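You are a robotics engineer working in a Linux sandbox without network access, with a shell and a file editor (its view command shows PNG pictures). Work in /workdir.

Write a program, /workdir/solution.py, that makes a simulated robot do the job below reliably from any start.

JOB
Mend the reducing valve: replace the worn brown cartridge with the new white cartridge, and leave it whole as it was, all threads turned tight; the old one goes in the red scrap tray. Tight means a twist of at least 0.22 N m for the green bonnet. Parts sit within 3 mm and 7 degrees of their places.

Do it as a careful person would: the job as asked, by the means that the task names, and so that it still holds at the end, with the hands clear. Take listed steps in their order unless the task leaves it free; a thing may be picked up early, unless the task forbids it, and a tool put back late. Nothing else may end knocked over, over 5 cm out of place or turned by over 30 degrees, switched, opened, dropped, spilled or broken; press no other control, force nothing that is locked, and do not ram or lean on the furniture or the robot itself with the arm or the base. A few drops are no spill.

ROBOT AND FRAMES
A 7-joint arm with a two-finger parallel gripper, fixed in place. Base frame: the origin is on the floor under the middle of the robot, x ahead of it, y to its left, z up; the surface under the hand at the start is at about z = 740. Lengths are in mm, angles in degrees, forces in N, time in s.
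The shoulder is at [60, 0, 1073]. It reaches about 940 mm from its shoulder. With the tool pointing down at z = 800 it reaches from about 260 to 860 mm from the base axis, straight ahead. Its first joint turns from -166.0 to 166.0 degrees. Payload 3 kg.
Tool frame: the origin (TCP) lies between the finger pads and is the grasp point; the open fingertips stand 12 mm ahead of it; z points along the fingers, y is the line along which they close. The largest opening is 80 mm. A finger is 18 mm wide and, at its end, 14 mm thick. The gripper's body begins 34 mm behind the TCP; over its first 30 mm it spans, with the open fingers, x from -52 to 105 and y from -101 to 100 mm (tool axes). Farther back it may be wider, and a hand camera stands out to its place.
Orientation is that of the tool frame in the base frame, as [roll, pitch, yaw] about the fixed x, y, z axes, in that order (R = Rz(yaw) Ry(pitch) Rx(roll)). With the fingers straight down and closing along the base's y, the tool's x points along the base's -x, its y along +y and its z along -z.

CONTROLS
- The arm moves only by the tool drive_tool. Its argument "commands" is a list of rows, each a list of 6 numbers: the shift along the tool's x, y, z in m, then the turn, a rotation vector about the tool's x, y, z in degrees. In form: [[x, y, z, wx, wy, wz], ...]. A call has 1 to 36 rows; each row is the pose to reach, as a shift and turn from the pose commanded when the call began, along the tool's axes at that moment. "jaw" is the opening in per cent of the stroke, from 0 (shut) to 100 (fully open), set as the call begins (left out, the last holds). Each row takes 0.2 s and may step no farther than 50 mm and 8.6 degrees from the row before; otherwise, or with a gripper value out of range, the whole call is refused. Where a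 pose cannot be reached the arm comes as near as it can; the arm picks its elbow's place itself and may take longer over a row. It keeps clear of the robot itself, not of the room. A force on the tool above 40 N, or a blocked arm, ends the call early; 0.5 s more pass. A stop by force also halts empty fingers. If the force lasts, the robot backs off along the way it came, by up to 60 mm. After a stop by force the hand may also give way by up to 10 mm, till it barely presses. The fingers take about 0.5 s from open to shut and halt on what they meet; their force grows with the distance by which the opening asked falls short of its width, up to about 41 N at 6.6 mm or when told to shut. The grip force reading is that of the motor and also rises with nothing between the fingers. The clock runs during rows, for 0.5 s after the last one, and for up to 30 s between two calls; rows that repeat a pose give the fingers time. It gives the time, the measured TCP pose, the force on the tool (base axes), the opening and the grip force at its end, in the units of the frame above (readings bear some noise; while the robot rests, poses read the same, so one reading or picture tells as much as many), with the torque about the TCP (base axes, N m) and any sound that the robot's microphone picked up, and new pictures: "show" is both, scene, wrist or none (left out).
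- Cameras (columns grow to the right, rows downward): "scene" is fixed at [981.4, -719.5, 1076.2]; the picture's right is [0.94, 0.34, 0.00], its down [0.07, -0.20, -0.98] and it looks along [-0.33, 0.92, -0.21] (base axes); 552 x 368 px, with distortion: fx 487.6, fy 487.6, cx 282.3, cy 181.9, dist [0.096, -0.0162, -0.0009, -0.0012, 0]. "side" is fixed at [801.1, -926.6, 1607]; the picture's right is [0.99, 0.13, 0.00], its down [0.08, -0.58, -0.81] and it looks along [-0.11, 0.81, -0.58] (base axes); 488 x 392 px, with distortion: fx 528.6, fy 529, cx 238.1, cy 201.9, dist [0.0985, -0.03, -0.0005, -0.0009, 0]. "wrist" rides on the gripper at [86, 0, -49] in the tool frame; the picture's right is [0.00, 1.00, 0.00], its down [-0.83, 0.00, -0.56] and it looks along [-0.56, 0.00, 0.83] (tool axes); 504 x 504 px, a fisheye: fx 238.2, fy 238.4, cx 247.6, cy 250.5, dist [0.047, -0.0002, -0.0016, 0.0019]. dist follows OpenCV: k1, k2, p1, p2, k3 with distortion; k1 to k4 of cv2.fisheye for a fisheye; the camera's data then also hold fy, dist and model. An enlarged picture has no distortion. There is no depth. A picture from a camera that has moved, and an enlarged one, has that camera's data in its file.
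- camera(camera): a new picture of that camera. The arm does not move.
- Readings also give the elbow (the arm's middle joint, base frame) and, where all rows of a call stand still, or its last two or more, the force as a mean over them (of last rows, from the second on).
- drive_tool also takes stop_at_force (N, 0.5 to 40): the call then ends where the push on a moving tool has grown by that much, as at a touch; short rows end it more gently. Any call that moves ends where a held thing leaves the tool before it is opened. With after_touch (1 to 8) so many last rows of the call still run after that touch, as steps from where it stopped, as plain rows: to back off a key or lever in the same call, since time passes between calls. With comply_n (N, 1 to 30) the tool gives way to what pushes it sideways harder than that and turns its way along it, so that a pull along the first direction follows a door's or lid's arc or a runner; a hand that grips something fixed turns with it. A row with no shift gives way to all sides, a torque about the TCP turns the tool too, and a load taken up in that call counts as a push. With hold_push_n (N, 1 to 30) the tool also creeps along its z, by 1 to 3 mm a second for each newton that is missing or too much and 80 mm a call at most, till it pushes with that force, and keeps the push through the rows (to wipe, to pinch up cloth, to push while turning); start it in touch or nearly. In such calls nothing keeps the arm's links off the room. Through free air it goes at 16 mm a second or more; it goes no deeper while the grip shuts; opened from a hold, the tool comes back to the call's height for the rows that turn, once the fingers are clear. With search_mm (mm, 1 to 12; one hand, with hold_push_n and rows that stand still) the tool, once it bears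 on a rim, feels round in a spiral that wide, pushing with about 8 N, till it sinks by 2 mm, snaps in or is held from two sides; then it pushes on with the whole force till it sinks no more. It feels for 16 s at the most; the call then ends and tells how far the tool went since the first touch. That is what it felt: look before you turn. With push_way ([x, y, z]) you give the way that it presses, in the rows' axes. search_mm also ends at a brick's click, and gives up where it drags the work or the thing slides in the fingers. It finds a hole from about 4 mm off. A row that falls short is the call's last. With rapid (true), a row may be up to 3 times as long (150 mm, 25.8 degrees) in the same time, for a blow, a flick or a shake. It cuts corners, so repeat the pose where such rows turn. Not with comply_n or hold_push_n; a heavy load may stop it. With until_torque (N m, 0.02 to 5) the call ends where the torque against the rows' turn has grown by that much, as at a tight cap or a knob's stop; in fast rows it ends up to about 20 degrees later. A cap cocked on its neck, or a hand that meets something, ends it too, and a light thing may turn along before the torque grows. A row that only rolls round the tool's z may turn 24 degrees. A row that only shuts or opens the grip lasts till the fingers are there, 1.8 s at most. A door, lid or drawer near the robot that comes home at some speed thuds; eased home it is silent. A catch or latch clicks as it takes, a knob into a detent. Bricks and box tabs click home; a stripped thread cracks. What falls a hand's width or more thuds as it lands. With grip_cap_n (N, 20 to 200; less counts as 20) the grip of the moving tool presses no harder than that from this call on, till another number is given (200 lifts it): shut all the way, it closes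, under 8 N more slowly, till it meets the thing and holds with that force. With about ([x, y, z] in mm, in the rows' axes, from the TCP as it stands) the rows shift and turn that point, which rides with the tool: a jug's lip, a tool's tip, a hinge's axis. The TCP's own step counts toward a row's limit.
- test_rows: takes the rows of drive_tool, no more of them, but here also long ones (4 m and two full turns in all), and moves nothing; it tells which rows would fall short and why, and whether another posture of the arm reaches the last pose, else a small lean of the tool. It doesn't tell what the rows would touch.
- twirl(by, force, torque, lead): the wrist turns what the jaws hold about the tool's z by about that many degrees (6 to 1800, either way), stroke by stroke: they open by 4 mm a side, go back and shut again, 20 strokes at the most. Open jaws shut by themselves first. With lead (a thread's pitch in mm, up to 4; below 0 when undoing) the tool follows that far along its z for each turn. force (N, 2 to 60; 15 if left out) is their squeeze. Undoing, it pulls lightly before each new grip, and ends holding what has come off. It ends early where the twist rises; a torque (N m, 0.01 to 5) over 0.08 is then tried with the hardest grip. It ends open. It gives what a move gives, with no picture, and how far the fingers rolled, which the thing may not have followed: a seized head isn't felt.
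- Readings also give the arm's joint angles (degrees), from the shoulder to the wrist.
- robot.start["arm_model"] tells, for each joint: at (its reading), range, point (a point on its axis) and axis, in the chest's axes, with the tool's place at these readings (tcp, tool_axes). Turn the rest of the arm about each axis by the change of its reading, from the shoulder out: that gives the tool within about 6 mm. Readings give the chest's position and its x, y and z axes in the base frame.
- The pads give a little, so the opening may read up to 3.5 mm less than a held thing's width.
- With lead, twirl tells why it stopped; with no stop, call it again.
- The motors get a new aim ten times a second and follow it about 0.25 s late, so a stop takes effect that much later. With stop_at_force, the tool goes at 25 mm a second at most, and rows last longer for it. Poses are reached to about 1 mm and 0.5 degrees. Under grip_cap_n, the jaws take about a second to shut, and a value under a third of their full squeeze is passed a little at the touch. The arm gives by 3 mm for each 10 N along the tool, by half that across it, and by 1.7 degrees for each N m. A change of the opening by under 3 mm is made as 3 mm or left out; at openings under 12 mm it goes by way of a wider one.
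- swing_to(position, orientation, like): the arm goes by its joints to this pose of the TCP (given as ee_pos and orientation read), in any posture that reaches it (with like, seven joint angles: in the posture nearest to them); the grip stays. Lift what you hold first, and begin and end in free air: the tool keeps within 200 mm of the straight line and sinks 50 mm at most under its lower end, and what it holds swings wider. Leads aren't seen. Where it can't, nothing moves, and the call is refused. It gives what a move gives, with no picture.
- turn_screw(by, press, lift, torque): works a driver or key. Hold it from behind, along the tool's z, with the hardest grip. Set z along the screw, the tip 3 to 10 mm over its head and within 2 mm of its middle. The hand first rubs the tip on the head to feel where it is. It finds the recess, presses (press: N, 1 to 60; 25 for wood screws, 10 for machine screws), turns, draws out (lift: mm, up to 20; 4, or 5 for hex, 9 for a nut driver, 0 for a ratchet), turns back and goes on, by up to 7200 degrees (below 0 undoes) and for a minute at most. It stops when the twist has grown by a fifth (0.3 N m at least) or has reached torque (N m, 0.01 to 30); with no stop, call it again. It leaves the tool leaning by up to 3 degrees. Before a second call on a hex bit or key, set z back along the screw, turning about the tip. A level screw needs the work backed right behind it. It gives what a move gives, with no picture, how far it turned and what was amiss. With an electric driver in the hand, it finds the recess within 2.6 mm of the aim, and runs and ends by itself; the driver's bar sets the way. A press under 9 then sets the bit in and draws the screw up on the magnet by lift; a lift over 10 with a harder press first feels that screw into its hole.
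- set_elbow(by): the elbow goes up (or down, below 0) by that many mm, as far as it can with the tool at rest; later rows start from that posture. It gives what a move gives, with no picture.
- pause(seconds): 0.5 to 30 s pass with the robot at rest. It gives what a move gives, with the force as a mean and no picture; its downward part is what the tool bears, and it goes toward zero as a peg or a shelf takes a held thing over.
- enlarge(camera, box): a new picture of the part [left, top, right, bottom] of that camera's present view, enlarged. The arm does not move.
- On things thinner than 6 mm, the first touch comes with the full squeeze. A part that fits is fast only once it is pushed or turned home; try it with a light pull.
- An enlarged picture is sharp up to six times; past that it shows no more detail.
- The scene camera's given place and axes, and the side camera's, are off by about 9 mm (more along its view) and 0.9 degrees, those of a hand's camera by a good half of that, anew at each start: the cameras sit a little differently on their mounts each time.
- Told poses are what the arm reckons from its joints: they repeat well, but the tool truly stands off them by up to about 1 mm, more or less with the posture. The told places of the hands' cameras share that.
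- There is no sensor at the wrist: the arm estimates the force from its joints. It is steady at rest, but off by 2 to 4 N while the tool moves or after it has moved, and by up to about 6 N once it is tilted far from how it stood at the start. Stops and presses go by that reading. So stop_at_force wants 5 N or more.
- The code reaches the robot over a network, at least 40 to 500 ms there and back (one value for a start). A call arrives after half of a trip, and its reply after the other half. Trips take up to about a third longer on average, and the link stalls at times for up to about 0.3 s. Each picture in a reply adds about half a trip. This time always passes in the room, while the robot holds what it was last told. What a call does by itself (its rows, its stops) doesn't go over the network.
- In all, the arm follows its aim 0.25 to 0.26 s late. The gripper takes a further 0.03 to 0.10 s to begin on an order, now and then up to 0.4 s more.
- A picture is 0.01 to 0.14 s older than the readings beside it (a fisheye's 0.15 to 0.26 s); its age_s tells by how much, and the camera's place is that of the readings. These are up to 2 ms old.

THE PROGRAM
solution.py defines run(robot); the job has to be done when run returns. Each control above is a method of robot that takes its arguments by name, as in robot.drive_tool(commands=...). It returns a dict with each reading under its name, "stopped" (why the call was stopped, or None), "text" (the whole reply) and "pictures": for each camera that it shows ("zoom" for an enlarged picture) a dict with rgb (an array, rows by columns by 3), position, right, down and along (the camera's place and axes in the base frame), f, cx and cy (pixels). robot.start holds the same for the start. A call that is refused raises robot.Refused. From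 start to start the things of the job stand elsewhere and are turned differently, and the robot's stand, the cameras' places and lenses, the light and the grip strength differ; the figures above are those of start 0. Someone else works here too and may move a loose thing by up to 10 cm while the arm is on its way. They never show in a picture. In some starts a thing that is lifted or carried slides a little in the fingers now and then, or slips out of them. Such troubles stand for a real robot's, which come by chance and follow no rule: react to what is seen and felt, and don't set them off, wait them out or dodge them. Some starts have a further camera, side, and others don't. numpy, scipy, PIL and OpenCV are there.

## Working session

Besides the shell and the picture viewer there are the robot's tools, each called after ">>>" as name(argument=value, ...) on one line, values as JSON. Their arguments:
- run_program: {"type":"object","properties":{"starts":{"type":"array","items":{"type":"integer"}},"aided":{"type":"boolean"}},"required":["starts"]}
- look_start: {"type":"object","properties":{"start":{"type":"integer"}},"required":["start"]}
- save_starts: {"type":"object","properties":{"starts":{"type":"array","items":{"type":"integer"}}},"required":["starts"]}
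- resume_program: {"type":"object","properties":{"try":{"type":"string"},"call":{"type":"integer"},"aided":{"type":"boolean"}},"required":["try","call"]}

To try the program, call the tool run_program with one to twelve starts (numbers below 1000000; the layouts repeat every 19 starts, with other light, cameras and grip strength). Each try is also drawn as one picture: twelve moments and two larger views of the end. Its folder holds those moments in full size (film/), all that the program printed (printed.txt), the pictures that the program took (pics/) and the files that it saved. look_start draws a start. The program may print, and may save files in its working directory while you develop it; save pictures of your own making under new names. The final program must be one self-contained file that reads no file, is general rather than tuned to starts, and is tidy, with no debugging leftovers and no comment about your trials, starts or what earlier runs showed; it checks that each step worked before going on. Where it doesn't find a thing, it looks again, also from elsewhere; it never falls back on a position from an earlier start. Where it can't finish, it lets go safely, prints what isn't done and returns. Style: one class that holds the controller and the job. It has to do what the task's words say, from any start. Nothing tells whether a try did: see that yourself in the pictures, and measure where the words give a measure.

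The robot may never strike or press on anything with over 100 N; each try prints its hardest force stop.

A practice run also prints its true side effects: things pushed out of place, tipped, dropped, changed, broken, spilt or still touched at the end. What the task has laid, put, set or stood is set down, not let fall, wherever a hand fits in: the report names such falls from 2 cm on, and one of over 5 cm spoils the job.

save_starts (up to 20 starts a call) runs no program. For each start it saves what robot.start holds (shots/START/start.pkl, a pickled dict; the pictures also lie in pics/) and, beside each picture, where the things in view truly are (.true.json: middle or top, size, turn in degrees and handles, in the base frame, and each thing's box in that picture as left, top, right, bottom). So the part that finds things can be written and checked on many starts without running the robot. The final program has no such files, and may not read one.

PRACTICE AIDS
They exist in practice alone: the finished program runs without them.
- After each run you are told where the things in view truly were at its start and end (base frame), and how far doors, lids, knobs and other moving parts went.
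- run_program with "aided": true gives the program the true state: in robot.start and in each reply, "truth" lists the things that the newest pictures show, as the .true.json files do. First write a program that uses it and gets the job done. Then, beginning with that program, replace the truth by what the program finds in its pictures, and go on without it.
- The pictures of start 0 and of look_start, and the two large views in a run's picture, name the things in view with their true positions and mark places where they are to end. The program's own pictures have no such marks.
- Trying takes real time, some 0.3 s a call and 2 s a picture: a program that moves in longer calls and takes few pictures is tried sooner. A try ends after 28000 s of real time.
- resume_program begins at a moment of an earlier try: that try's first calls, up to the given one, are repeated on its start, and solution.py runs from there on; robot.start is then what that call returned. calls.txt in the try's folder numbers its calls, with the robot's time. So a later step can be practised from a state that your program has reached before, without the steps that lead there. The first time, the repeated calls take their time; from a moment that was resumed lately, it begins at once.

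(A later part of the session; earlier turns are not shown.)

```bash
            for lean in {*leans, round(np.clip(-slope, min(leans), max(leans)))} if abs(across) < 0.1 else ():
                tilt = self.nearest_turn(lean + slope, 0)
                cost = (3 * (abs(tilt) > 4) + max(0, -50 - tilt, tilt - 28) / 10 + abs(lean) / 60 + 10 * abs(across)
                        + abs(yaw - azimuth - 45) / 100
                        + sum(8 for missed in part.missed if np.hypot(*(missed - [yaw, lean])) < 25))
                if abs(tilt) < 100 or part.height < 30:
                    ways.append((cost, yaw, lean))
        for cost, yaw, lean in sorted(ways):
            pos = self.grasp_point(part, foot, axis, yaw, lean)
            if 14 - cost > best[0] and self.reachable(pos, yaw, lean):
                rating = min(self.clearance(pos, yaw, lean, part.width + PLAY, posts), 14) - cost
                best = (rating, pos, yaw, lean) if rating > best[0] else best
        return best

    # ---- motion

    def note(self, reply):
        self.reading = reply
        self.tcp = np.array(reply['ee_pos'], float)
        self.tcp_rot = Rotation.from_euler('xyz', reply['orientation'], degrees=True).as_matrix()

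    def adopt(self, share):
        """Take that share of the measured pose for the commanded one, so that later rows make up for the error."""
        self.pos = self.pos + share * (self.tcp - self.pos)
        error = Rotation.from_matrix(self.rot.T @ self.tcp_rot).as_rotvec()
        self.rot = self.rot @ Rotation.from_rotvec(share * error).as_matrix()

    def drive(self, poses, **options):
        """Run through poses (place, yaw, lean); tell whether the last one was reached without a stop."""
        for first in range(0, len(poses), 36):
            chunk = poses[first:first + 36]
            rows = [[*((pos - self.pos) @ self.rot / 1000),
                     *Rotation.from_matrix(self.rot.T @ self.tool_axes(yaw, lean)).as_rotvec(degrees=True)]
                    for pos, yaw, lean in chunk]
            self.note(self.robot.drive_tool(commands=[[float(x) for x in row] for row in rows], **options))
            stop = self.reading['stopped'] or ('out of reach' if 'out of reach' in self.reading['text'] else '')
            along = [np.linalg.norm(pos - self.tcp) + 50 * np.linalg.norm(self.tool_axes(yaw, lean) - self.tcp_rot)
                     for pos, yaw, lean in chunk]
            pos, self.yaw, self.lean = chunk[int(np.argmin(along)) if stop else -1]
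            self.pos, self.rot = np.array(pos, float), self.tool_axes(self.yaw, self.lean)
            if stop and ("row's line" not in stop or 'until_torque' in options):
                self.yaw = self.nearest_turn(self.heading(self.tcp_rot[:, 1]) - 90, self.yaw)
                self.lean = self.heading((self.tcp_rot[:, 2] @ self.axes(self.yaw))[::-2] * [-1, 1])
                self.rot = self.tool_axes(self.yaw, self.lean)
            if "row's line" in stop:
                self.pos[2] = self.tcp[2]
            elif stop:
                self.adopt(1)
            if self.held and abs(self.reading['finger_gap'] - self.held.width) > 4.5:
                label = self.held.label
                self.let_go()
                raise RuntimeError(f'the {label} slipped')
            if stop:
                return False
        return True

    @staticmethod
    def leg(start, end, step):
        """Poses (x, y, z, yaw, lean) along a straight line, starting and ending gently."""
        way = end - start
        length, turn = np.linalg.norm(way[:3]), np.hypot(*way[3:])
        rolling = length < 1e-6 and start[4] == end[4] == 0
        count = int(np.ceil(max(length / step, turn / (21 if rolling else 7.5))))
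        speeds = np.r_[0.35, 0.7, np.ones(count - 2), 0.7, 0.35] if count > 2 else np.ones(count)
        return list(start + np.outer(np.cumsum(speeds) / max(speeds.sum(), 1), way))

    def follow(self, corners, step=36.0, **options):
        """Go through poses (x, y, z, yaw, lean) in free air and come to rest."""
        poses = [np.array([*self.pos, self.yaw, self.lean])]
        for corner in corners:
            poses += self.leg(poses[-1], np.array(corner, float), step)
        if not self.drive([(p[:3], p[3], p[4]) for p in poses + poses[-1:]], **options):
            raise RuntimeError('the arm was stopped on its way')

    def go(self, pos, yaw=None, lean=None, **options):
        self.follow([[*pos, self.yaw if yaw is None else yaw, self.lean if lean is None else lean]], **options)

    def free_height(self, poses, height):
        """The least height, from that one up, at which the hand is well clear in these poses (x, y, yaw, lean)."""
        posts = self.obstacles()
        for x, y, *turn in poses:
            while self.clearance(np.array([x, y, height]), *turn, self.opening, posts, self.held is not None) < 15:
                height += 5
        return height

    def travel(self, pos, yaw, lean=0.0, opening=None):
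        """Go up, across at a height that clears everything, and down; empty jaws may change on the way."""
        self.opening = self.opening if opening is None or self.held else opening
        start, end = np.array([*self.pos[:2], self.yaw, self.lean]), np.array([*pos[:2], yaw, lean])
        distance, middle = self.apart(end, start), end.copy()
        middle[2] = np.clip(yaw, self.yaw - 8 - distance / 4, self.yaw + 8 + distance / 4)  # the rest is a quick roll
        height = self.free_height([*np.linspace(start, middle, int(distance / 15) + 6), *np.linspace(middle, end, 12)],
                                  max(self.pos[2], pos[2]))
        self.follow([np.insert(corner, 2, height) for corner in (start, middle, end)] + [[*pos, yaw, lean]],
                    **({} if self.held else {'jaw': self.opening / 0.8}))

    def hover(self, pos, yaw, lean=0.0, opening=None):
        """Travel to a point, or as near over it as there is room."""
        self.opening = self.opening if opening is None or self.held else opening
        self.travel(np.array([*pos[:2], self.free_height([(*pos[:2], yaw, lean)], pos[2])]), yaw, lean)

    def lower(self, height, force=7.0, slow=12.0, step=1.5):
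        """Go straight to that height, slowly over the last stretch; tell whether something stopped the hand."""
        near = min(self.pos[2], height + slow)
        heights = [*np.linspace(self.pos[2], near, int(np.ceil((self.pos[2] - near) / 20)) + 1)[1:],
                   *np.linspace(near, height, int(np.ceil(abs(near - height) / step)) + 1)[1:], height]
        return not self.drive([(np.array([*self.pos[:2], z]), self.yaw, self.lean) for z in heights],
                              stop_at_force=force)

    def rise(self, by, step=20.0):
        self.go(self.pos + max(by, 0) * UP, step=step)

    def line_up(self, pos, yaw, lean):
        """Go to a pose nearby and take out the arm's own error."""
        self.go(pos, yaw, lean, step=12)
        if np.linalg.norm(pos - self.tcp) + 40 * np.linalg.norm(self.rot - self.tcp_rot) > 0.8:
            self.adopt(0.7)
            self.go(pos, yaw, lean)

    def jaws(self, opening):
        self.held, self.opening = None, opening
        self.drive([(self.pos, self.yaw, self.lean)], jaw=opening / 0.8)

    def grip(self, part):
        """Shut the fingers; tell whether they hold a thing as wide as the part."""
        self.jaws(0)
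        self.opening = self.reading['finger_gap']
        self.held = part if abs(self.opening - part.width) < 3 else None
        return self.held is not None

    def release(self):
        self.jaws(self.held.width + PLAY)

    def let_go(self):
        """Set down right here whatever is still in the fingers, and count the part as lost."""
        part, self.held = self.held, None
        part.foot, part.hint = None, self.point(self.pos, part.height / 2)
        if self.apart(self.pos, self.valve) < 30:
            part.hint = self.point(self.valve, part.seat + part.height / 2)
        if self.reading['finger_gap'] > 3:
            self.lower(self.floor + FINGERTIP, slow=400, step=2.5)
        self.jaws(part.width + PLAY)
        self.rise(part.hint[2] + part.size / 2 + 30 - self.pos[2], step=8)

    # ---- pictures

    @staticmethod
    def picture_axes(picture):
        return Rotation.from_matrix(np.array([picture['right'], picture['down'], picture['along']]).T).as_matrix()

    def view(self, picture, scale=0.63):
        """A picture with its camera's data; scale is the pixels per mm on what it looks at."""
        axes = self.picture_axes(picture)
        eye, rot = np.array(picture['position'], float), axes @ self.sight.T
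        return Record(rgb=np.ascontiguousarray(picture['rgb']), eye=eye, axes=axes, pos=eye - rot @ self.eye,
                      rot=rot, gap=self.reading['finger_gap'], centre=np.array([picture['cx'], picture['cy']]),
                      focal=np.array([picture['f'], picture.get('fy', picture['f'])]), dist=picture.get('dist'),
                      scale=scale)

    def camera(self, view, mount=None):
        """The camera's true place and axes, given the error of its mount."""
        mount = self.mount if mount is None else mount
        return view.eye + view.axes @ mount[:3], view.axes @ Rotation.from_rotvec(mount[3:], degrees=True).as_matrix()

    def project(self, view, points, mount=None):
        eye, axes = self.camera(view, mount)
        rays = (points - eye) @ axes
        if view.dist is None:
            return view.centre + view.focal * rays[..., :2] / rays[..., 2:]
        off_axis = np.linalg.norm(rays[..., :2], axis=-1, keepdims=True) + 1e-9
        angle = np.arctan2(off_axis, rays[..., 2:])
        angle = angle * np.polyval([*view.dist[::-1], 1], angle ** 2)
        return view.centre + view.focal * rays[..., :2] * angle / off_axis

    def in_sight(self, view, points):
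        """Which points lie in the picture and are not hidden by the hand."""
        eye = self.eye + self.sight @ self.mount[:3]
        rays = (points - view.pos) @ view.rot - eye
        pixels, size = self.project(view, points), np.array(view.rgb.shape[1::-1])
        seen = (pixels > 3).all(-1) & (pixels < size - 4).all(-1) & (-rays[..., 0] < 4 * rays[..., 2])
        if view.dist is not None:
            seen &= np.linalg.norm(pixels - view.centre, axis=-1) < 0.5 * size[0]
        for x in (10, 0, -10):
            share = (x - eye[0]) / np.minimum(rays[..., 0], -1e-6)
            y, z = np.abs(eye[1] + share * rays[..., 1]), eye[2] + share * rays[..., 2]
            seen &= (share > 1) | (z > FINGERTIP + 1) | (y < view.gap / 2 - 1) | (y > view.gap / 2 + 16 + (12 - z) / 2)
        return seen

    @staticmethod
    def sample(image, pixels):
        flat = pixels.reshape(-1, pixels.shape[-2], 2).astype(np.float32)
        values = cv2.remap(image, flat[..., 0], flat[..., 1], cv2.INTER_LINEAR, borderMode=cv2.BORDER_REPLICATE)
        return values.reshape(pixels.shape[:-1] + image.shape[2:])

    def snapshot(self):
        return self.view(self.robot.camera(camera='wrist')['pictures']['wrist'])

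    def zoom(self, centre, size):
        """An enlarged picture of the region of that size round a point."""
        whole = self.view(self.lens)
        whole.eye, whole.axes = self.tcp + self.tcp_rot @ self.eye, self.tcp_rot @ self.sight
        limit, distance = np.array(whole.rgb.shape[1::-1]), np.linalg.norm(centre - whole.eye)
        half = int(np.clip(whole.focal[0] * size / 2 / distance, 42, 0.3 * limit.min()))
        x, y = np.clip(self.project(whole, centre), half, limit - half).astype(int).tolist()
        picture = self.robot.enlarge(camera='wrist', box=[x - half, y - half, x + half, y + half])['pictures']['zoom']
        return self.prepare(self.view(picture, picture['f'] / distance))

    def prepare(self, view, colour=None):
        """A copy of the view with its edges worked out; with a colour, only those that lie near that colour."""
        lab = cv2.GaussianBlur(cv2.cvtColor(view.rgb, cv2.COLOR_RGB2LAB).astype(np.float32), (0, 0), 1.0)
        sharp = 1.0
        if colour:
            off = cv2.distanceTransform(np.uint8(self.colour(view, colour) < 0.5), cv2.DIST_L2, 3) / view.scale
            sharp = np.clip((12 if colour == 'light' else 6) - off, 0, 3)[..., None] / 3
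        down, right = np.gradient(cv2.GaussianBlur(lab, (0, 0), 0.9 * view.scale) * 0.9 * view.scale, axis=(0, 1))
        grain = np.dstack([(right ** 2 - down ** 2).sum(2), 2 * (right * down).sum(2)])
        grain = grain / (np.linalg.norm(grain, axis=2, keepdims=True) + 10) * sharp
        return Record(**{**vars(view), 'lab': lab, 'grain': grain.astype(np.float32)})

    def colour(self, view, name):
        """Mask of the pixels of that colour; light and dark are judged against the surroundings."""
        smooth = cv2.GaussianBlur(view.rgb, (0, 0), 0.7)
        hue, saturation, value = cv2.split(cv2.cvtColor((smooth / self.grey).astype(np.float32), cv2.COLOR_RGB2HSV))
        if name in HUES:
            middle, tolerance, least = HUES[name]
            mask = (np.abs(self.nearest_turn(hue, middle) - middle) < tolerance) & (saturation > least) & (value > .25)
        elif name in ('light', 'dark'):
            contrast = smooth.max(2) / (cv2.medianBlur(smooth.max(2), min(2 * int(40 * view.scale) + 1, 255)) + 1.0)
            mask = (contrast > 1.3) & (saturation < .25) if name == 'light' else contrast < .75
        else:
            mask = (saturation < .25) & (value > 1.45) if name == 'white' else (saturation < .14) & (value > .35)
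        return mask.astype(np.float32)

    # ---- fitting round parts to pictures

    def outline(self, view, profiles, foot, axes, spacing=1.5):
        """Points and tangents, in the part's own axes, of the edges that the camera sees."""
        eye = (self.camera(view)[0] - foot) @ axes
        bearing, distance = np.arctan2(eye[1], eye[0]), np.hypot(*eye[:2])
        section = np.zeros((800, 160), np.uint8)
        points, tangents = [], []
        for profile in profiles:
            cv2.fillPoly(section, [np.round(4 * (profile + [0, 10])).astype(np.int32)], 1)
            for (radius, low), (next_radius, high) in zip(profile, np.roll(profile, -1, 0)):
                if radius > 0:
                    a = np.linspace(0, 2 * np.pi, int(6 * radius / spacing) + 6, endpoint=False)
                    points.append(np.c_[radius * np.cos(a), radius * np.sin(a), low + 0 * a])
                    tangents.append(np.c_[-np.sin(a), np.cos(a), 0 * a])
                if 0 < radius == next_radius < distance:
                    z = np.arange(low + 1, high, spacing)
                    for a in bearing + np.arccos(radius / distance) * np.array([-1, 1]):
                        points.append([radius * np.cos(a), radius * np.sin(a), 0] + np.outer(z, UP))
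                        tangents.append(np.tile(UP, (len(z), 1)))
        section[:, :2] = section[:, 2:3]
        section = cv2.erode(section, np.ones((3, 3), np.uint8))
        points, tangents = np.vstack(points), np.vstack(tangents)
        toward = (eye - points) / np.linalg.norm(eye - points, axis=1, keepdims=True)
        ray = points[:, None] + toward[:, None] * np.r_[0.8:16:0.8, 16:110:2][:, None]
        rows = np.clip(np.round(4 * (ray[..., 2] + 10)), 0, 799).astype(int)
        columns = np.clip(np.round(4 * np.hypot(ray[..., 0], ray[..., 1])), 0, 159).astype(int)
        seen = ~section[rows, columns].any(1) & self.in_sight(view, foot + points @ axes.T)
        return points[seen], tangents[seen]

    def edge_pixels(self, view, points, tangents, mount=None):
        """Where edges lie in the picture, and their normals there."""
        pixels = self.project(view, points, mount)
        along = self.project(view, points + 0.1 * tangents, mount) - pixels
        return pixels, along[:, ::-1] * [1, -1] / (np.linalg.norm(along, axis=1, keepdims=True) + 1e-9)

    def scan(self, view, profiles, foot, axes, shifts):
        """(score, shift) of the shift that lays the part's edges best on those of the picture."""
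        points, tangents = self.outline(view, profiles, foot, axes, spacing=4)
        if len(points) < 15:
            return 0.0, np.zeros(3)
        points = foot + points @ axes.T
        _, normals = self.edge_pixels(view, points, tangents @ axes.T)
        doubled = np.c_[normals[:, 0] ** 2 - normals[:, 1] ** 2, 2 * normals[:, 0] * normals[:, 1]]
        agreement = (self.sample(view.grain, self.project(view, points + shifts[:, None])) * doubled).sum(2)
        scores = (np.maximum(agreement, 0) ** 3).mean(1)
        return float(scores.max()), shifts[scores.argmax()]

    def match(self, view, pixels, normals, spread):
        """For each edge point, the offset along its normal to the likeliest edge, and a weight."""
        offsets = np.arange(-int(3 * spread) - 3, int(3 * spread) + 3.1, 0.5)
        across = pixels[:, None] + normals[:, None] * offsets[:, None]
        line = sum(self.sample(view.lab, across + side * normals[:, None, ::-1] * [1, -1]) for side in (-1.5, 0, 1.5))
        slope, offsets = np.linalg.norm(line[:, 4:] - line[:, :-4], axis=2) / 6, offsets[3:-3]
        before, here, after = slope[:, :-2], slope[:, 1:-1], slope[:, 2:]
        weight = (here >= before) * (here > after) * here ** 2 / (here ** 2 + 9) * np.exp(-(offsets / spread) ** 2 / 2)
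        finer = np.clip(0.5 * (before - after) / np.minimum(before - 2 * here + after, -1e-6), -0.5, 0.5)
        best = np.arange(len(pixels)), weight.argmax(1)
        return (offsets + 0.5 * finer)[best], weight[best]

    def fit(self, views, profiles, pose, start, sigma, prior=None, widths=(1.0, 0.7, 0.5, 0.35, 0.3)):
        """Refine the values that pose() turns into (foot, axes, mount); gives them and the share of edges met."""
        values, stiffness = np.array(start, float), 1 / np.array(sigma, float) ** 2
        prior = values.copy() if prior is None else prior
        for width in widths:
            normal, pull, scores = np.diag(stiffness), (prior - values) * stiffness, np.zeros(len(views))
            foot, axes, mount = pose(values)
            varied = [pose(values + change) for change in 0.01 * np.eye(len(values))]
            for index, view in enumerate(views):
                points, tangents = self.outline(view, profiles, foot, axes)
                if len(points) < 30:
                    continue
                pixels, normals = self.edge_pixels(view, foot + points @ axes.T, tangents @ axes.T, mount)
                offsets, weights = self.match(view, pixels, normals, width * view.scale)
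                slopes = np.array([((self.project(view, f + points @ a.T, m) - pixels) * normals).sum(1)
                                   for f, a, m in varied]) / 0.01
                weighted = slopes * weights / (2 * width * view.scale) ** 2
                normal, pull = normal + weighted @ slopes.T, pull + weighted @ offsets
                scores[index] = weights.mean()
            values = values + np.linalg.solve(normal, pull)
        return values, float(scores.mean())

    @staticmethod
    def lattice(*spans):
        """All sums of the multiples -count..count of each (step, count)."""
        shifts = np.zeros((1, 3))
        for step, count in spans:
            shifts = (shifts[:, None] + np.outer(np.arange(-count, count + 1), step)).reshape(-1, 3)
        return shifts

    def sight_in(self, views, profiles, foot, axes, reach, step=1.5):
        """(score, foot) from a scan of each view; the lines of sight through the best matches are crossed."""
        level = self.lattice(((step, 0, 0), int(reach / step)), ((0, step, 0), int(reach / step)))
        middle = foot + axes[:, 2] * np.vstack(profiles)[:, 1].mean()
        normal, pull, scores = np.diag([1e-9, 1e-9, 1e-5]), np.zeros(3), []
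        for view in views:
            score, shift = self.scan(view, profiles, foot, axes, level)
            ray = middle + shift - self.camera(view)[0]
            across = (np.eye(3) - np.outer(ray, ray) / (ray @ ray)) * score ** 3
            normal, pull, scores = normal + across, pull + across @ shift, scores + [score]
        return np.mean(scores), foot + np.linalg.solve(normal, pull)

    def locate(self, views, profiles, foot, axis=UP, reach=14):
        """(foot, score) of a thing with that axis near that foot; its height is fitted too, given several views."""
        axes = self.frame(axis)
        return self.fit(views, profiles, lambda values: (values, axes, None),
                        self.sight_in(views, profiles, foot, axes, reach)[1], [3, 3, 3 if len(views) > 1 else 0.01])

    def refine(self, views, part, foot, axis, reach):
        """(score, foot, axis) of the part's pose that fits the views best, near the one given."""
        axes, half = self.frame(axis), part.height / 2

        def pose(values):
            turned = axes @ Rotation.from_rotvec([*values[3:], 0], degrees=True).as_matrix()
            return values[:3] - half * turned[:, 2], turned, None

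        middle = self.sight_in(views, [part.profile], foot, axes, reach)[1] + half * axis
        values, score = self.fit(views, [part.profile], pose, [*middle, 0, 0], [5, 5, 5, 10, 10],
                                 widths=(2, 1.5, 1, 1, 0.7, 0.5, 0.35, 0.3))
        foot, axes, _ = pose(values)
        if part.name in EITHER_WAY_UP and axes[2, 2] < 0:
            return score, foot + part.height * axes[:, 2], -axes[:, 2]
        return score, foot, axes[:, 2]

    def any_pose(self, views, part, middle):
        """(score, foot, axis) of the part near that point, however it lies."""
        views = [self.prepare(view, part.colour) for view in views]
        ends = (UP,) if part.name in EITHER_WAY_UP else (UP, -UP)
        poses = [self.refine(views, part, middle - axis * part.height / 2, axis, 24) for axis in ends]
        if poses[0][0] < 0.55:
            rough = []
            for slope in range(15, 91 if part.name in EITHER_WAY_UP else 166, 15):
                for heading in np.linspace(0, 360, int(28 * np.sin(np.radians(slope))), endpoint=False):
                    axes = self.axes(heading, slope)
                    rough.append((*self.sight_in(views, [part.profile], middle - axes[:, 2] * part.height / 2, axes,
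                                                 24, step=2.4), axes[:, 2]))
            poses += [self.refine(views, part, foot, axis, 9)
                      for _, foot, axis in sorted(rough, key=lambda pose: -pose[0])[:8]]
        return max(poses, key=lambda pose: pose[0])

    def look_at_hold(self):
        """Measure how far the part has slid in the fingers."""
        part, hold = self.held, self.hold
        foot, axes = self.held_pose(self.tcp, self.tcp_rot, hold)
        view = self.zoom(foot + axes[:, 2] * part.height / 2, 1.25 * max(2 * part.radius, 0.8 * part.height) + 12)
        foot, axes = self.held_pose(view.pos, view.rot, hold)
        _, shift = self.scan(view, [part.profile], foot, axes, self.lattice((0.5 * axes[:, 2], 18)))
        found, score = self.fit([view], [part.profile], lambda v: (*self.held_pose(view.pos, view.rot, v), None),
                                hold - [0, shift @ axes[:, 2], 0], [0.15, 3, 0.3], hold)
        self.hold = found if score > 0.25 else hold

EOF
cat > /tmp/tail.py <<'EOF'
    # ---- the layout

    def overview(self, distance, azimuths):
        """Whole pictures from high over the board."""
        views = []
        self.rise(1120 - self.pos[2], step=36)
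        for azimuth in azimuths:
            self.travel(self.axes(azimuth) @ [distance, 0, 1120] + SHOULDER * [1, 1, 0], azimuth, opening=0)
            views.append(self.snapshot())
        return views

    def look_round(self, centre, size, height):
        """Enlarged pictures of a point from three sides, with the TCP that far over it."""
        views, azimuth = [], self.azimuth(centre)
        lookout = centre + height * UP - self.axes(azimuth)[:, 0] * max(0, self.apart(centre, SHOULDER) - REACH + 20)
        for turn in (-70, 50, 170) if self.yaw < azimuth + 50 else (170, 50, -70):
            self.hover(lookout, azimuth + turn, opening=80)
            views.append(self.zoom(centre, size))
        return views

    def chart(self, views, colour, height, blur=0.0):
        """Map over the grid of the share of views in which the point at that height has that colour."""
        points = np.dstack([self.grid, np.full(self.grid.shape[:2], self.floor + height)])
        seen = [self.in_sight(view, points) for view in views]
        votes = sum(self.sample(self.colour(view, colour), self.project(view, points)) * mask
                    for view, mask in zip(views, seen))
        share = (votes / np.maximum(sum(seen), 1)).astype(np.float32)
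        return cv2.GaussianBlur(share, (0, 0), blur / CELL) if blur else share

    def peak(self, chart):
        best = np.unravel_index(chart.argmax(), chart.shape)
        return self.grid[best].copy(), chart[best]

    def read_chart(self, chart, places):
        return self.sample(chart.astype(np.float32), ((places - self.grid[0, 0]) / CELL)[..., ::-1])

    def spot_valve(self, views):
        """Rough place of the whole valve: the red knob over the green bonnet."""
        self.grey = np.median(np.vstack([view.rgb[60:300, 100:400].reshape(-1, 3) for view in views]), axis=0)
        place, strength = self.peak(self.chart(views, 'red', 168, 8) * self.chart(views, 'green', 95, 12))
        return place if strength > 0.15 else None

    def rigid_profiles(self):
        """The valve's body and those parts on it that have no play to speak of."""
        return [np.array(BODY, float)] + [part.profile + [0, part.seat] for part in self.stack
                                          if part.name not in WOBBLY]

    def solve_mount(self, views):
        """Find the valve's axis and the error of the camera's mount together, from views all round."""
        profiles, foot, seen = self.rigid_profiles(), self.point(self.valve), []
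        for view in views:
            depth = (foot + 150 * UP - view.eye) / np.linalg.norm(foot + 150 * UP - view.eye)
            across = np.cross(depth, view.axes[:, 0])
            box = self.lattice((1.6 * view.axes[:, 0], 13), (1.6 * across, 13), (5 * depth, 4))
            seen.append(self.scan(view, profiles, foot, np.eye(3), box)[1])
        design = np.vstack([np.hstack([np.eye(3)[:, :2], -view.axes]) for view in views])
        start = [*np.linalg.lstsq(design, np.ravel(seen), rcond=None)[0], 0, 0, 0]
        values, score = self.fit(views, profiles, lambda v: (foot + [v[0], v[1], 0], np.eye(3), v[2:]), start,
                                 [20, 20, 5, 5, 8, .6, .6, .6], np.zeros(8), (2, 1.5, 1, 1, .7, .5, .4, .3, .3))
        if score > 0.4:
            self.valve, self.mount = self.valve + values[:2], values[2:]
        return score > 0.4

    def calibrate(self):
        """Look at the valve from all sides, then touch its knob to learn the true heights."""
        views = []
        for turn, height in ((-60, 215), (15, 255), (90, 215), (165, 240)):
            self.travel(self.point(self.valve, height), self.azimuth(self.valve) + turn, opening=80)
            views.append(self.zoom(self.point(self.valve, 138), 135))
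        if not self.solve_mount(views):
            return False
        top = self.stack_top() + FINGERTIP
        self.travel(self.point(self.valve, top + 20), self.azimuth(self.valve) + 45, opening=0)
        touched = self.lower(self.floor + top - 10, slow=20)
        if touched:
            error = self.tcp[2] - self.floor - top
            self.floor += error
            self.mount[:3] -= error * self.sight[2]
        self.rise(25)
        return touched

    def map_valve(self, views):
        """Find the line of the valve's clamps and pipes, and the gauge's side; follow the valve if it was moved."""
        clamps, brass = self.chart(views, 'green', 50, 6), self.chart(views, 'brass', 45, 6)
        places = self.valve + self.lattice(((4, 0, 0), 30), ((0, 4, 0), 30))[:, None, :2]
        scores = np.array([self.read_chart(clamps, places + line * [[-95], [95]]).min(1)
                           * self.read_chart(brass, places + line * [[-60], [-45], [45], [60]]).mean(1)
                           for line in (self.axes(heading)[:2, 0] for heading in range(0, 180, 2))])
        best = scores.max(0).argmax()
        if scores[:, len(places) // 2].max() > 0.4 * scores.max():
            best = len(places) // 2
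        self.valve, turn = places[best, 0], self.axes(2 * scores[:, best].argmax())[:2, :2]
        dial = self.read_chart(self.chart(views, 'light', 38, 6), self.valve + turn[:, 1] * [[-60], [60]])
        self.fittings = np.array(FITTINGS, float)
        self.fittings[:, :2] = self.fittings[:, :2] @ turn.T * (1 if dial[0] > dial[1] else -1)

    def map_board(self, views):
        """Chart the bare board inside the table's teal rim, and the leaflet that leans back from its foot."""
        rim = cv2.morphologyEx(np.uint8(self.chart(views, 'teal', -9) > 0.6), cv2.MORPH_OPEN, np.ones((3, 3)))
        rim[self.apart(self.grid, self.valve) > 700] = 0
        if rim.sum() < 200:
            return False
        beyond = self.valve + self.axes(self.azimuth(self.valve))[:2, 0] * 450
        rim[self.apart(self.grid, np.minimum(beyond, self.grid[-1, -1])) < 5] = 1
        self.table = cv2.fillConvexPoly(np.zeros_like(rim), cv2.convexHull(cv2.findNonZero(rim)), 1) > 0
        sheet = np.uint8(self.chart(views, 'white', 0) > 0.6) * self.table
        _, labels, stats, _ = cv2.connectedComponentsWithStats(cv2.morphologyEx(sheet, cv2.MORPH_OPEN, np.ones((3, 3))))
        if len(stats) > 1 and stats[1:, cv2.CC_STAT_AREA].max() * CELL ** 2 > 8000:
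            sheet = self.grid[labels == 1 + stats[1:, cv2.CC_STAT_AREA].argmax()]
            backs = [self.axes(self.azimuth(sheet.mean(0)) + turn)[:2, 0] for turn in np.arange(-50, 51)]
            back = max(backs, key=lambda way: np.sum(sheet @ way < np.percentile(sheet @ way, 0.1) + 10))
            front, side = np.percentile(sheet @ back, 0.1), np.array([-back[1], back[0]])
            ends = (sheet @ side)[sheet @ back < front + 25]
            # The valve may hide the end that is nearer to it.
            ends = np.append(ends, ends.min() + 420 if self.valve @ side > ends.mean() else ends.max() - 420)
            self.leaflet = np.array([[*(back * (front + 8 + 0.42 * height) + side * along), 10, height + 20]
                                     for height in range(0, 261, 40)
                                     for along in np.arange(ends.min(), ends.max() + 15, 15)])
            self.table &= ((self.grid @ back < front - 5) | (self.grid @ side < ends.min() - 15)
                           | (self.grid @ side > ends.max() + 15))
        bare = np.uint8((self.chart(views, 'grey', 0) > 0.3) & self.table)
        self.room = cv2.distanceTransform(cv2.medianBlur(bare, 5), cv2.DIST_L2, 5) * CELL
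        return True

    def spot_tray(self, views):
        place, strength = self.peak(self.chart(views, 'red', 18, 30) * self.table)
        self.tray = place if strength > 0.5 else self.tray
        return strength > 0.5

    def explore(self):
        """Find the valve, the tray and the new cartridge, from further places if need be."""
        for lookout in LOOKOUTS:
            views = self.overview(*lookout)
            self.valve = self.spot_valve(views)
            if self.valve is not None and self.calibrate() and self.map_board(views) and self.spot_tray(views):
                self.map_valve(views)
                self.find(self.parts['new'], views)
                self.first_views = views
                return
        raise RuntimeError('the valve and the tray were not found')

    def survey(self, lookout=LOOKOUTS[0]):
        """Look over the board again, for things may have been moved."""
        views, before = self.overview(*lookout), self.valve
        self.spot_tray(views)
        self.map_valve(views)
        if self.apart(self.valve, before) > 0:
            self.measure_valve()
        return views

    def measure_valve(self, views=None):
        """Take the valve's axis from views all round; tell whether it was seen."""
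        middle = self.point(self.valve, max(self.stack_top() - 40, 70))
        foot, score = self.locate(views or self.look_round(middle, 120, 85), self.rigid_profiles(),
                                  self.point(self.valve))
        seen = score > 0.4 and abs(foot[2] - self.floor) < 2.5
        self.valve = foot[:2] if seen else self.valve
        return seen

    def check_valve(self):
        """Make sure, from where the hand is, that the valve is where it was."""
        profiles = self.rigid_profiles()
        view = self.zoom(self.point(self.valve, max(np.vstack(profiles)[:, 1].max() - 35, 72)), 100)
        foot, score = self.locate([view], profiles, self.point(self.valve))
        if score < 0.25 or self.apart(foot, self.valve) > 2.5:
            before, pose = self.valve, (self.pos, self.yaw, self.lean)
            if not self.measure_valve():
                self.survey()
            if self.apart(self.valve, before) > 3:
                raise RuntimeError('the valve has been moved')
            self.travel(*pose)

    # ---- finding parts

    def sightings(self, views, part):
        """Points on the table or the valve that show the part's colour, the likeliest first."""
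        levels = 0.5 * min(part.height, 2 * part.radius + 10) + np.array([0, 25, 55])
        charts = np.array([self.chart(views, part.colour, level, 7) for level in levels]) * self.table
        charts[1:] *= 0.8 * (self.apart(self.grid, self.valve) < 130)
        if self.first_views is None:
            charts *= 0.1 + self.chart(views, 'dark', 22, 14)
        else:
            usual = np.array([self.chart(self.first_views, part.colour, level, 7) for level in levels])
            charts = np.maximum(charts - 1.2 * usual, 0.1 * charts)
        for other in self.parts.values():
            if other.foot is not None:
                charts[:, self.apart(self.grid, other.foot) < other.radius + 8] *= 0.1
        points = []
        while len(points) < 4 and charts.max() > 0.02:
            level = charts.max(axis=(1, 2)).argmax()
            points.append(self.point(self.peak(charts[level])[0], levels[level]))
            charts[:, self.apart(self.grid, points[-1]) < 20 + part.size / 2] = 0
        return points

    def examine(self, part, middle):
        """Look for the part close to a point; note its pose if it is there."""
        views = self.look_round(middle, part.size + 55, max(part.size / 2 + 40, 60))
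        score, foot, axis = self.any_pose(views, part, middle)
        if score < 0.35 or foot[2] + self.underside(part, axis) < self.floor - 14:
            return False
        if abs(foot[2] - self.floor) < 2.5 and self.slope(axis) < 5:
            foot, axis = self.point(foot), UP
        part.foot, part.axis, part.hint = foot, axis, None
        if self.apart(middle, self.valve) < 5:
            self.measure_valve(views)
        return True

    def find(self, part, views=None):
        """Search for a part: where it should be, then wherever its colour shows, then on top of the valve."""
        if part.hint is not None and self.examine(part, part.hint):
            return
        part.hint = None
        for lookout in LOOKOUTS:
            points = self.sightings(views or self.survey(lookout), part)
            points.insert(1, self.point(self.valve, part.seat + part.height / 2))
            if any(self.examine(part, point) for point in points):
                return
            views = None
        raise RuntimeError(f'the {part.label} was not found')

    def confirm(self, part, yaw, lean=0.0):
        """Correct a loose part's place by a look from right above; it counts as lost if it is not there."""
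        for _ in range(3):
            middle = part.foot + part.axis * part.height / 2
            self.hover(middle + (part.size / 2 + 35) * UP, yaw, lean, part.width + PLAY + 10)
            foot, score = self.locate([self.zoom(middle, part.size + 40)], [part.profile], part.foot, part.axis)
            if score < 0.27:
                part.foot, part.hint = None, middle
                raise RuntimeError(f'the {part.label} is not at its place')
            moved, part.foot = self.apart(foot, part.foot), foot
            if moved < 4:
                return

    def on_seat(self, part):
        over = part.foot[2] - self.floor - part.seat
        return (self.apart(part.foot + part.axis * part.height / 2, self.valve) < 2.8 and self.slope(part.axis) < 5
                and -2.5 < over < (2.5 if part.fit == 'loose' else part.entry))

    def astray(self, part):
        """Whether a loose part is anywhere but in its place: the tray for the worn one, else upright on the board."""
        middle = part.foot + part.axis * part.height / 2
        if part.name == 'worn':
            return self.apart(middle, self.tray) > 45 or part.foot[2] + self.underside(part, part.axis) > self.floor + 9
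        return self.slope(part.axis) > 5 or part.foot[2] > self.floor + 2.5 or self.apart(middle, self.valve) < 70

    # ---- handling parts

    def take(self, part, pos, yaw, lean):
        """Sink over a part whose pose is known, and grip it."""
        top = part.foot[2] - self.underside(part, -part.axis)
        self.line_up(np.array([*pos[:2], max(top, pos[2]) + FINGERTIP + 8]), yaw, lean)
        foot, axis, part.foot = part.foot, part.axis, None
        if self.lower(pos[2], slow=4 + abs(lean)) and self.pos[2] > pos[2] + 3 or not self.grip(part):
            part.hint, part.missed = foot + axis * part.height / 2, part.missed + [np.array([yaw, lean])]
            self.jaws(part.width + PLAY)
            self.rise(top + 30 - self.pos[2], step=8)
            raise RuntimeError(f'the fingers missed the {part.label}')
        slope = self.heading((axis @ self.axes(yaw))[::-2])
        off_axis, _, over_foot = (self.tcp - foot) @ self.axes(yaw, slope)
        self.hold, part.missed = np.array([off_axis, over_foot, self.nearest_turn(lean + slope, 0)]), []

    def pick(self, part):
        """Take a loose part up, from wherever it lies."""
        rating, _, yaw, lean = self.best_grasp(part, part.foot, part.axis, self.obstacles(skip=part))
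        if rating < -45:
            raise RuntimeError(f'the {part.label} lies out of reach')
        on_valve = self.apart(part.foot, self.valve) < 25 and part.foot[2] > self.floor + 50
        if on_valve:
            self.hover(part.foot + (part.height + 42) * UP, yaw, lean, part.width + PLAY)
        else:
            self.confirm(part, yaw, lean)
            self.jaws(part.width + PLAY)
        screwed = part.fit == 'thread' and self.on_seat(part) and self.floor + part.seat + THREAD - part.foot[2]
        self.take(part, self.grasp_point(part, part.foot, part.axis, yaw, lean), yaw, lean)
        if screwed > 1.5:
            self.unscrew()
        self.rise(22, step=2 if on_valve else 8)
        if on_valve:
            self.rise(self.carry_pose(self.point(self.valve, self.stack_top() + 16), self.yaw, self.lean)[0][2]
                      - self.pos[2], step=8)

    def pull_off(self, part):
        """Take the topmost part off the valve."""
        self.hover(self.point(self.valve, self.stack_top() + 42), self.azimuth(self.valve) + 45, 0, part.width + PLAY)
        self.check_valve()
        self.stack.pop()
        part.foot, part.axis = self.point(self.valve, part.seat), UP
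        self.pick(part)

    def set_down(self, ground, yaw, lean):
        """Lower the held part onto that point until it touches, and let go."""
        part, (pos, *_) = self.held, self.carry_pose(ground, yaw, lean)
        self.hover(pos + 35 * UP, yaw, lean)
        if not self.lower(pos[2] - 8, slow=18) or self.pos[2] > pos[2] + 12:
            self.rise(50)
            self.room[self.apart(self.grid, ground) < 50] = 0
            self.survey()
            raise RuntimeError(f'the {part.label} found no level ground')
        self.release()
        self.rise(ground[2] + part.size + 25 - self.pos[2], step=12)
        if abs(self.hold[2] - lean) > 4:
            part.hint = ground + min(part.height, 2 * part.radius) / 2 * UP
        else:
            part.foot, part.axis = ground, UP
            self.confirm(part, yaw, lean)

    def standing_lean(self, ground):
        """The lean that brings the held part nearest to upright with the hand clear of the ground."""
        for lean in np.linspace(np.clip(self.hold[2], -65, 45), 0, 30):
            pos = self.carry_pose(ground, 0, lean)[0]
            pos[2] = max(pos[2], ground[2] + FINGERTIP + 2)
            if self.clearance(pos, 0, lean, self.opening, np.zeros((0, 4))) > 10:
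                break
        slope = self.hold[2] - lean
        topples = 25 < abs(slope) < 90 and self.held.height > 2.5 * self.held.radius
        return self.hold[2] - 90 * np.sign(slope) if topples else lean

    def room_at(self, ground, lean, posts):
        """(room, yaw) of the best way to set the held part down on that point."""
        azimuth, best = self.azimuth(ground), (-np.inf, 0)
        for yaw in sorted(azimuth + np.arange(-90, 181, 15), key=lambda yaw: abs(yaw - azimuth - 45)):
            pos = self.carry_pose(ground, yaw, lean)[0]
            pos[2] = max(pos[2], ground[2] + FINGERTIP + 5)
            if best[0] < 16 and self.reachable(pos, yaw, lean):
                best = max(best, (self.clearance(pos, yaw, lean, self.held.width + PLAY, posts, True), yaw))
        return best

    def park(self):
        """Stand the held part on a bare spot near the valve, where it is in the way of no other."""
        part, new, posts = self.held, self.parts['new'], self.obstacles()
        lean = self.standing_lean(self.point(self.valve))
        spread = part.radius if abs(self.hold[2]) < 4 else part.size
        places, room = self.grid[::5, ::5].reshape(-1, 2), self.room[::5, ::5].ravel()
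        usable = (np.abs(self.apart(places, SHOULDER) - 560) < REACH - 570) & (room > part.radius + 8)
        places, room = places[usable], room[usable]
        apart = (self.apart(places[:, None], posts) - posts[:, 2]).min(1) - spread
        cost = self.apart(places, self.valve) - 2 * np.minimum(room - spread, 45) - 2 * np.minimum(apart, 45)
        best = (2, None, None)
        for place in [places[index] for index in np.argsort(cost) if apart[index] > 10]:
            room, yaw = self.room_at(self.point(place), lean, posts)
            if room > best[0] and new.foot is not None:
                around = np.vstack([self.obstacles(skip=new), [*place, part.radius, self.floor + part.height]])
                ratings = [self.best_grasp(new, new.foot, new.axis, some)[0] for some in (around, around[:-1])]
                room -= 3 * (ratings[1] - ratings[0])
            best = (room, place, yaw) if room > best[0] else best
            if best[0] >= 16:
                break
        if best[1] is None:
            raise RuntimeError(f'there is no room to set the {part.label} down')
        self.shaken = True
        self.set_down(self.point(best[1]), best[2], lean)

    def scrap(self):
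        """Put the held part into the tray, after a look at where that is now."""
        for _ in range(3):
            before, azimuth = self.tray, self.azimuth(self.tray)
            self.hover(self.point(self.tray + self.axes(azimuth + 90)[:2, 0] * 50, 190), azimuth + 90)
            if not self.spot_tray([self.snapshot()]):
                self.survey()
            if self.apart(self.tray, before) < 20:
                break
        posts, ground = self.obstacles(), self.point(self.tray, 4)
        lean = self.standing_lean(self.point(self.tray, -26))
        self.set_down(ground, self.room_at(ground, lean, posts[self.apart(posts, ground) > 1])[1], lean)

    def stroke(self, turn, step=20.0, **options):
        """Turn the held bonnet, following its thread; a positive turn undoes it."""
        shares = np.arange(1, np.ceil(abs(turn) / step) + 1) / np.ceil(abs(turn) / step)
        return self.drive([(self.pos + share * turn / 360 * PITCH * UP, self.yaw + share * turn, 0.0)
                           for share in [*shares, 1]], **options)

    def regrip(self, yaw):
        """Take the bonnet on its thread again at another yaw; gives the place that it draws the hand to."""
        bonnet, height = self.held, self.pos[2]
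        self.release()
        self.follow([[*self.valve, height, turn, 0] for turn in (self.yaw, yaw)])
        if not self.grip(bonnet):
            bonnet.hint = self.point(self.valve, bonnet.seat + bonnet.height / 2)
            self.jaws(bonnet.width + PLAY)
            raise RuntimeError('the fingers missed the bonnet on its thread')
        return self.tcp[:2]

    def recentre(self, gripped):
        """Half a turn carries the hand round the thread's axis, which thus lies midway."""
        self.valve = self.valve + 0.5 * ((gripped + self.tcp[:2]) / 2 - self.valve)

    def unscrew(self):
        """Turn the bonnet until it lifts off."""
        for done in range(210, int(THREAD / PITCH + 2) * 360, 210):
            gripped, ease = self.regrip(self.azimuth(self.valve) - 60), 30 * (done == 210)
            if ease and not self.stroke(ease, step=3) or not self.stroke(210 - ease):
                break
            height = self.pos[2]
            if done < THREAD / PITCH * 360:
                self.recentre(gripped)
            elif self.lower(height + 10, force=8, slow=0):
                self.go([*self.pos[:2], height])
            else:
                return
        self.let_go()
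        raise RuntimeError('the bonnet does not come off its thread')

    def screw_home(self, left):
        """Turn the bonnet down, by about that many degrees; tell whether the twist showed it to be tight."""
        idle = [0.0]
        for _ in range(10):
            first = self.azimuth(self.valve) + 150
            gripped, fast = self.regrip(first), np.clip(left - 80, 0, 210)
            free = not fast or self.stroke(-fast, until_torque=TWIST + 0.1)
            idle += [self.reading['moment'][2]] * free
            free = free and (fast == 210 or self.stroke(fast - 210, step=3, until_torque=TWIST - 0.06))
            left -= first - self.yaw
            if free:
                self.recentre(gripped)
                continue
            for _ in range(12):
                self.stroke(-1.5)
                if self.reading['moment'][2] - np.median(idle) > TWIST:
                    return True
        return False

    def seat(self, part):
        """Lower the held part onto the valve and let go once it is guided; after a miss, try a little aside."""
        yaw, over = self.azimuth(self.valve) + 45, self.stack_top()
        self.travel(*self.carry_pose(self.point(self.valve, over + 16), yaw))
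        self.check_valve()
        aim = self.valve + self.spring_offset * (part.name == 'cup')
        for aside in ((0, 0), (1.5, 0), (-1.5, 0), (0, 1.5), (0, -1.5)):
            self.look_at_hold()
            self.line_up(*self.carry_pose(self.point(aim + self.axes(yaw)[:2, :2] @ aside, over + 5), yaw))
            home = self.carry_pose(self.point(aim, part.seat), yaw)[0][2]
            # The thread draws the bonnet in hard, so that is let go just over it.
            goal = home + {'push': -12, 'loose': -5, 'thread': 2 * THREAD}[part.fit]
            self.lower(goal, force=25 if part.fit == 'push' else 7, slow=100)
            if self.pos[2] < home + part.entry:
                self.release()
                part.hint = self.point(aim, part.seat + part.height / 2 + THREAD * (part.fit == 'thread'))
                return
            self.rise(self.carry_pose(self.point(aim, over + 16), yaw)[0][2] - self.pos[2], step=4)
        self.park()
        raise RuntimeError(f'the {part.label} did not go onto the valve')

    def press(self, part):
        """Push a part home with the fingertips; tell whether it is down."""
        home = self.point(self.valve, part.seat + part.height + FINGERTIP)
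        self.hover(home + (part.entry + 15) * UP, self.azimuth(self.valve) + 45, opening=0)
        for force in (28, 35):
            self.lower(home[2] - 16, force, slow=part.foot[2] - self.floor - part.seat + 20, step=1.2)
            over = self.tcp[2] - home[2]
            self.rise(10)
            if abs(over) < 1.2:
                return True
        return False

    def secure(self, part):
        """Make fast a part that sits on its seat, and count it as fitted."""
        middle, over = self.point(self.valve, part.seat + part.height / 2), part.foot[2] - self.floor - part.seat
        self.spring_offset = part.foot[:2] + part.axis[:2] * part.height - self.valve
        done = part.fit != 'push' or self.press(part)
        if part.fit == 'thread':
            yaw = self.azimuth(self.valve) + 150
            self.hover(middle + (part.height / 2 + 45) * UP, yaw, opening=part.width + PLAY)
            self.take(part, self.point(self.valve, part.seat + over + part.waist), yaw, 0.0)
            done = self.screw_home(THREAD / PITCH * 360 * (over > THREAD - 2))
            self.release()
            done = done and self.examine(part, middle) and part.foot[2] < self.floor + part.seat + 2
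        part.foot, part.hint = None, None if done else middle
        if not done:
            raise RuntimeError(f'the {part.label} is not home')
        self.stack.append(part)
        self.shaken = False

    # ---- the job

    def step(self):
        """Do what the state of things asks for next; tell whether there was anything left to do."""
        worn, top = self.parts['worn'], self.stack[-1] if self.stack else None
        missing = [self.parts[name] for name in ['new'] + ABOVE_CARTRIDGE][len(self.stack):]
        due = missing[0] if missing and worn not in self.stack else None
        loose = [part for part in self.parts.values() if part not in self.stack and part is not self.held]
        lost = [part for part in loose if part.foot is None]
        astray = [part for part in loose if part.foot is not None and self.astray(part)]
        if self.held is worn:
            self.scrap()
        elif self.held:
            self.seat(due) if self.held is due and abs(self.hold[2]) < 5 and not lost else self.park()
        elif lost:
            self.find(lost[0])
        elif due and self.on_seat(due):
            self.secure(due)
        elif astray:
            self.pick(max(astray, key=lambda part: part.foot[2]))
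        elif worn in self.stack:
            self.pull_off(top)
        elif self.shaken and top and top.name in WOBBLY:
            self.stack.pop().hint = self.point(self.valve, top.seat + top.height / 2)
        elif due:
            self.pick(due)
        else:
            return False
        return True

    def work(self):
        """Take the valve apart and put it together again, one step after the other and over setbacks."""
        setbacks = 0
        for _ in range(150):
            try:
                if not self.step():
                    return
            except RuntimeError as setback:
                print(f'Setback: {setback}.')
                self.shaken, setbacks = True, setbacks + 1
                if setbacks > 14:
                    raise
        raise RuntimeError('the job makes no headway')

    def withdraw(self):
        """Set down what is still held and lift the hand clear."""
        try:
            if self.held:
                self.let_go()
            self.rise(self.floor + 280 - self.pos[2])
        except (RuntimeError, self.robot.Refused) as failure:
            print(f'The hand could not be lifted clear: {failure}.')

    def run(self):
        try:
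            self.explore()
            self.work()
            print('Done: the new cartridge is in, the valve is whole and tight, and the worn one is in the tray.')
        except (RuntimeError, self.robot.Refused) as failure:
            left = [part.label for part in self.parts.values() if (part in self.stack) == (part.name == 'worn')]
            print(f'Not done, as {failure}. Not yet in place: {", ".join(left)}.')
        self.withdraw()


def run(robot):
    ValveRepair(robot).run()
EOF
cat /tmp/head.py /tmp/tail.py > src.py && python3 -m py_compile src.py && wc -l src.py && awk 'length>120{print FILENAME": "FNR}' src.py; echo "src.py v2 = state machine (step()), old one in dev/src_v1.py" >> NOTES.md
```

```text
1125 src.py
```

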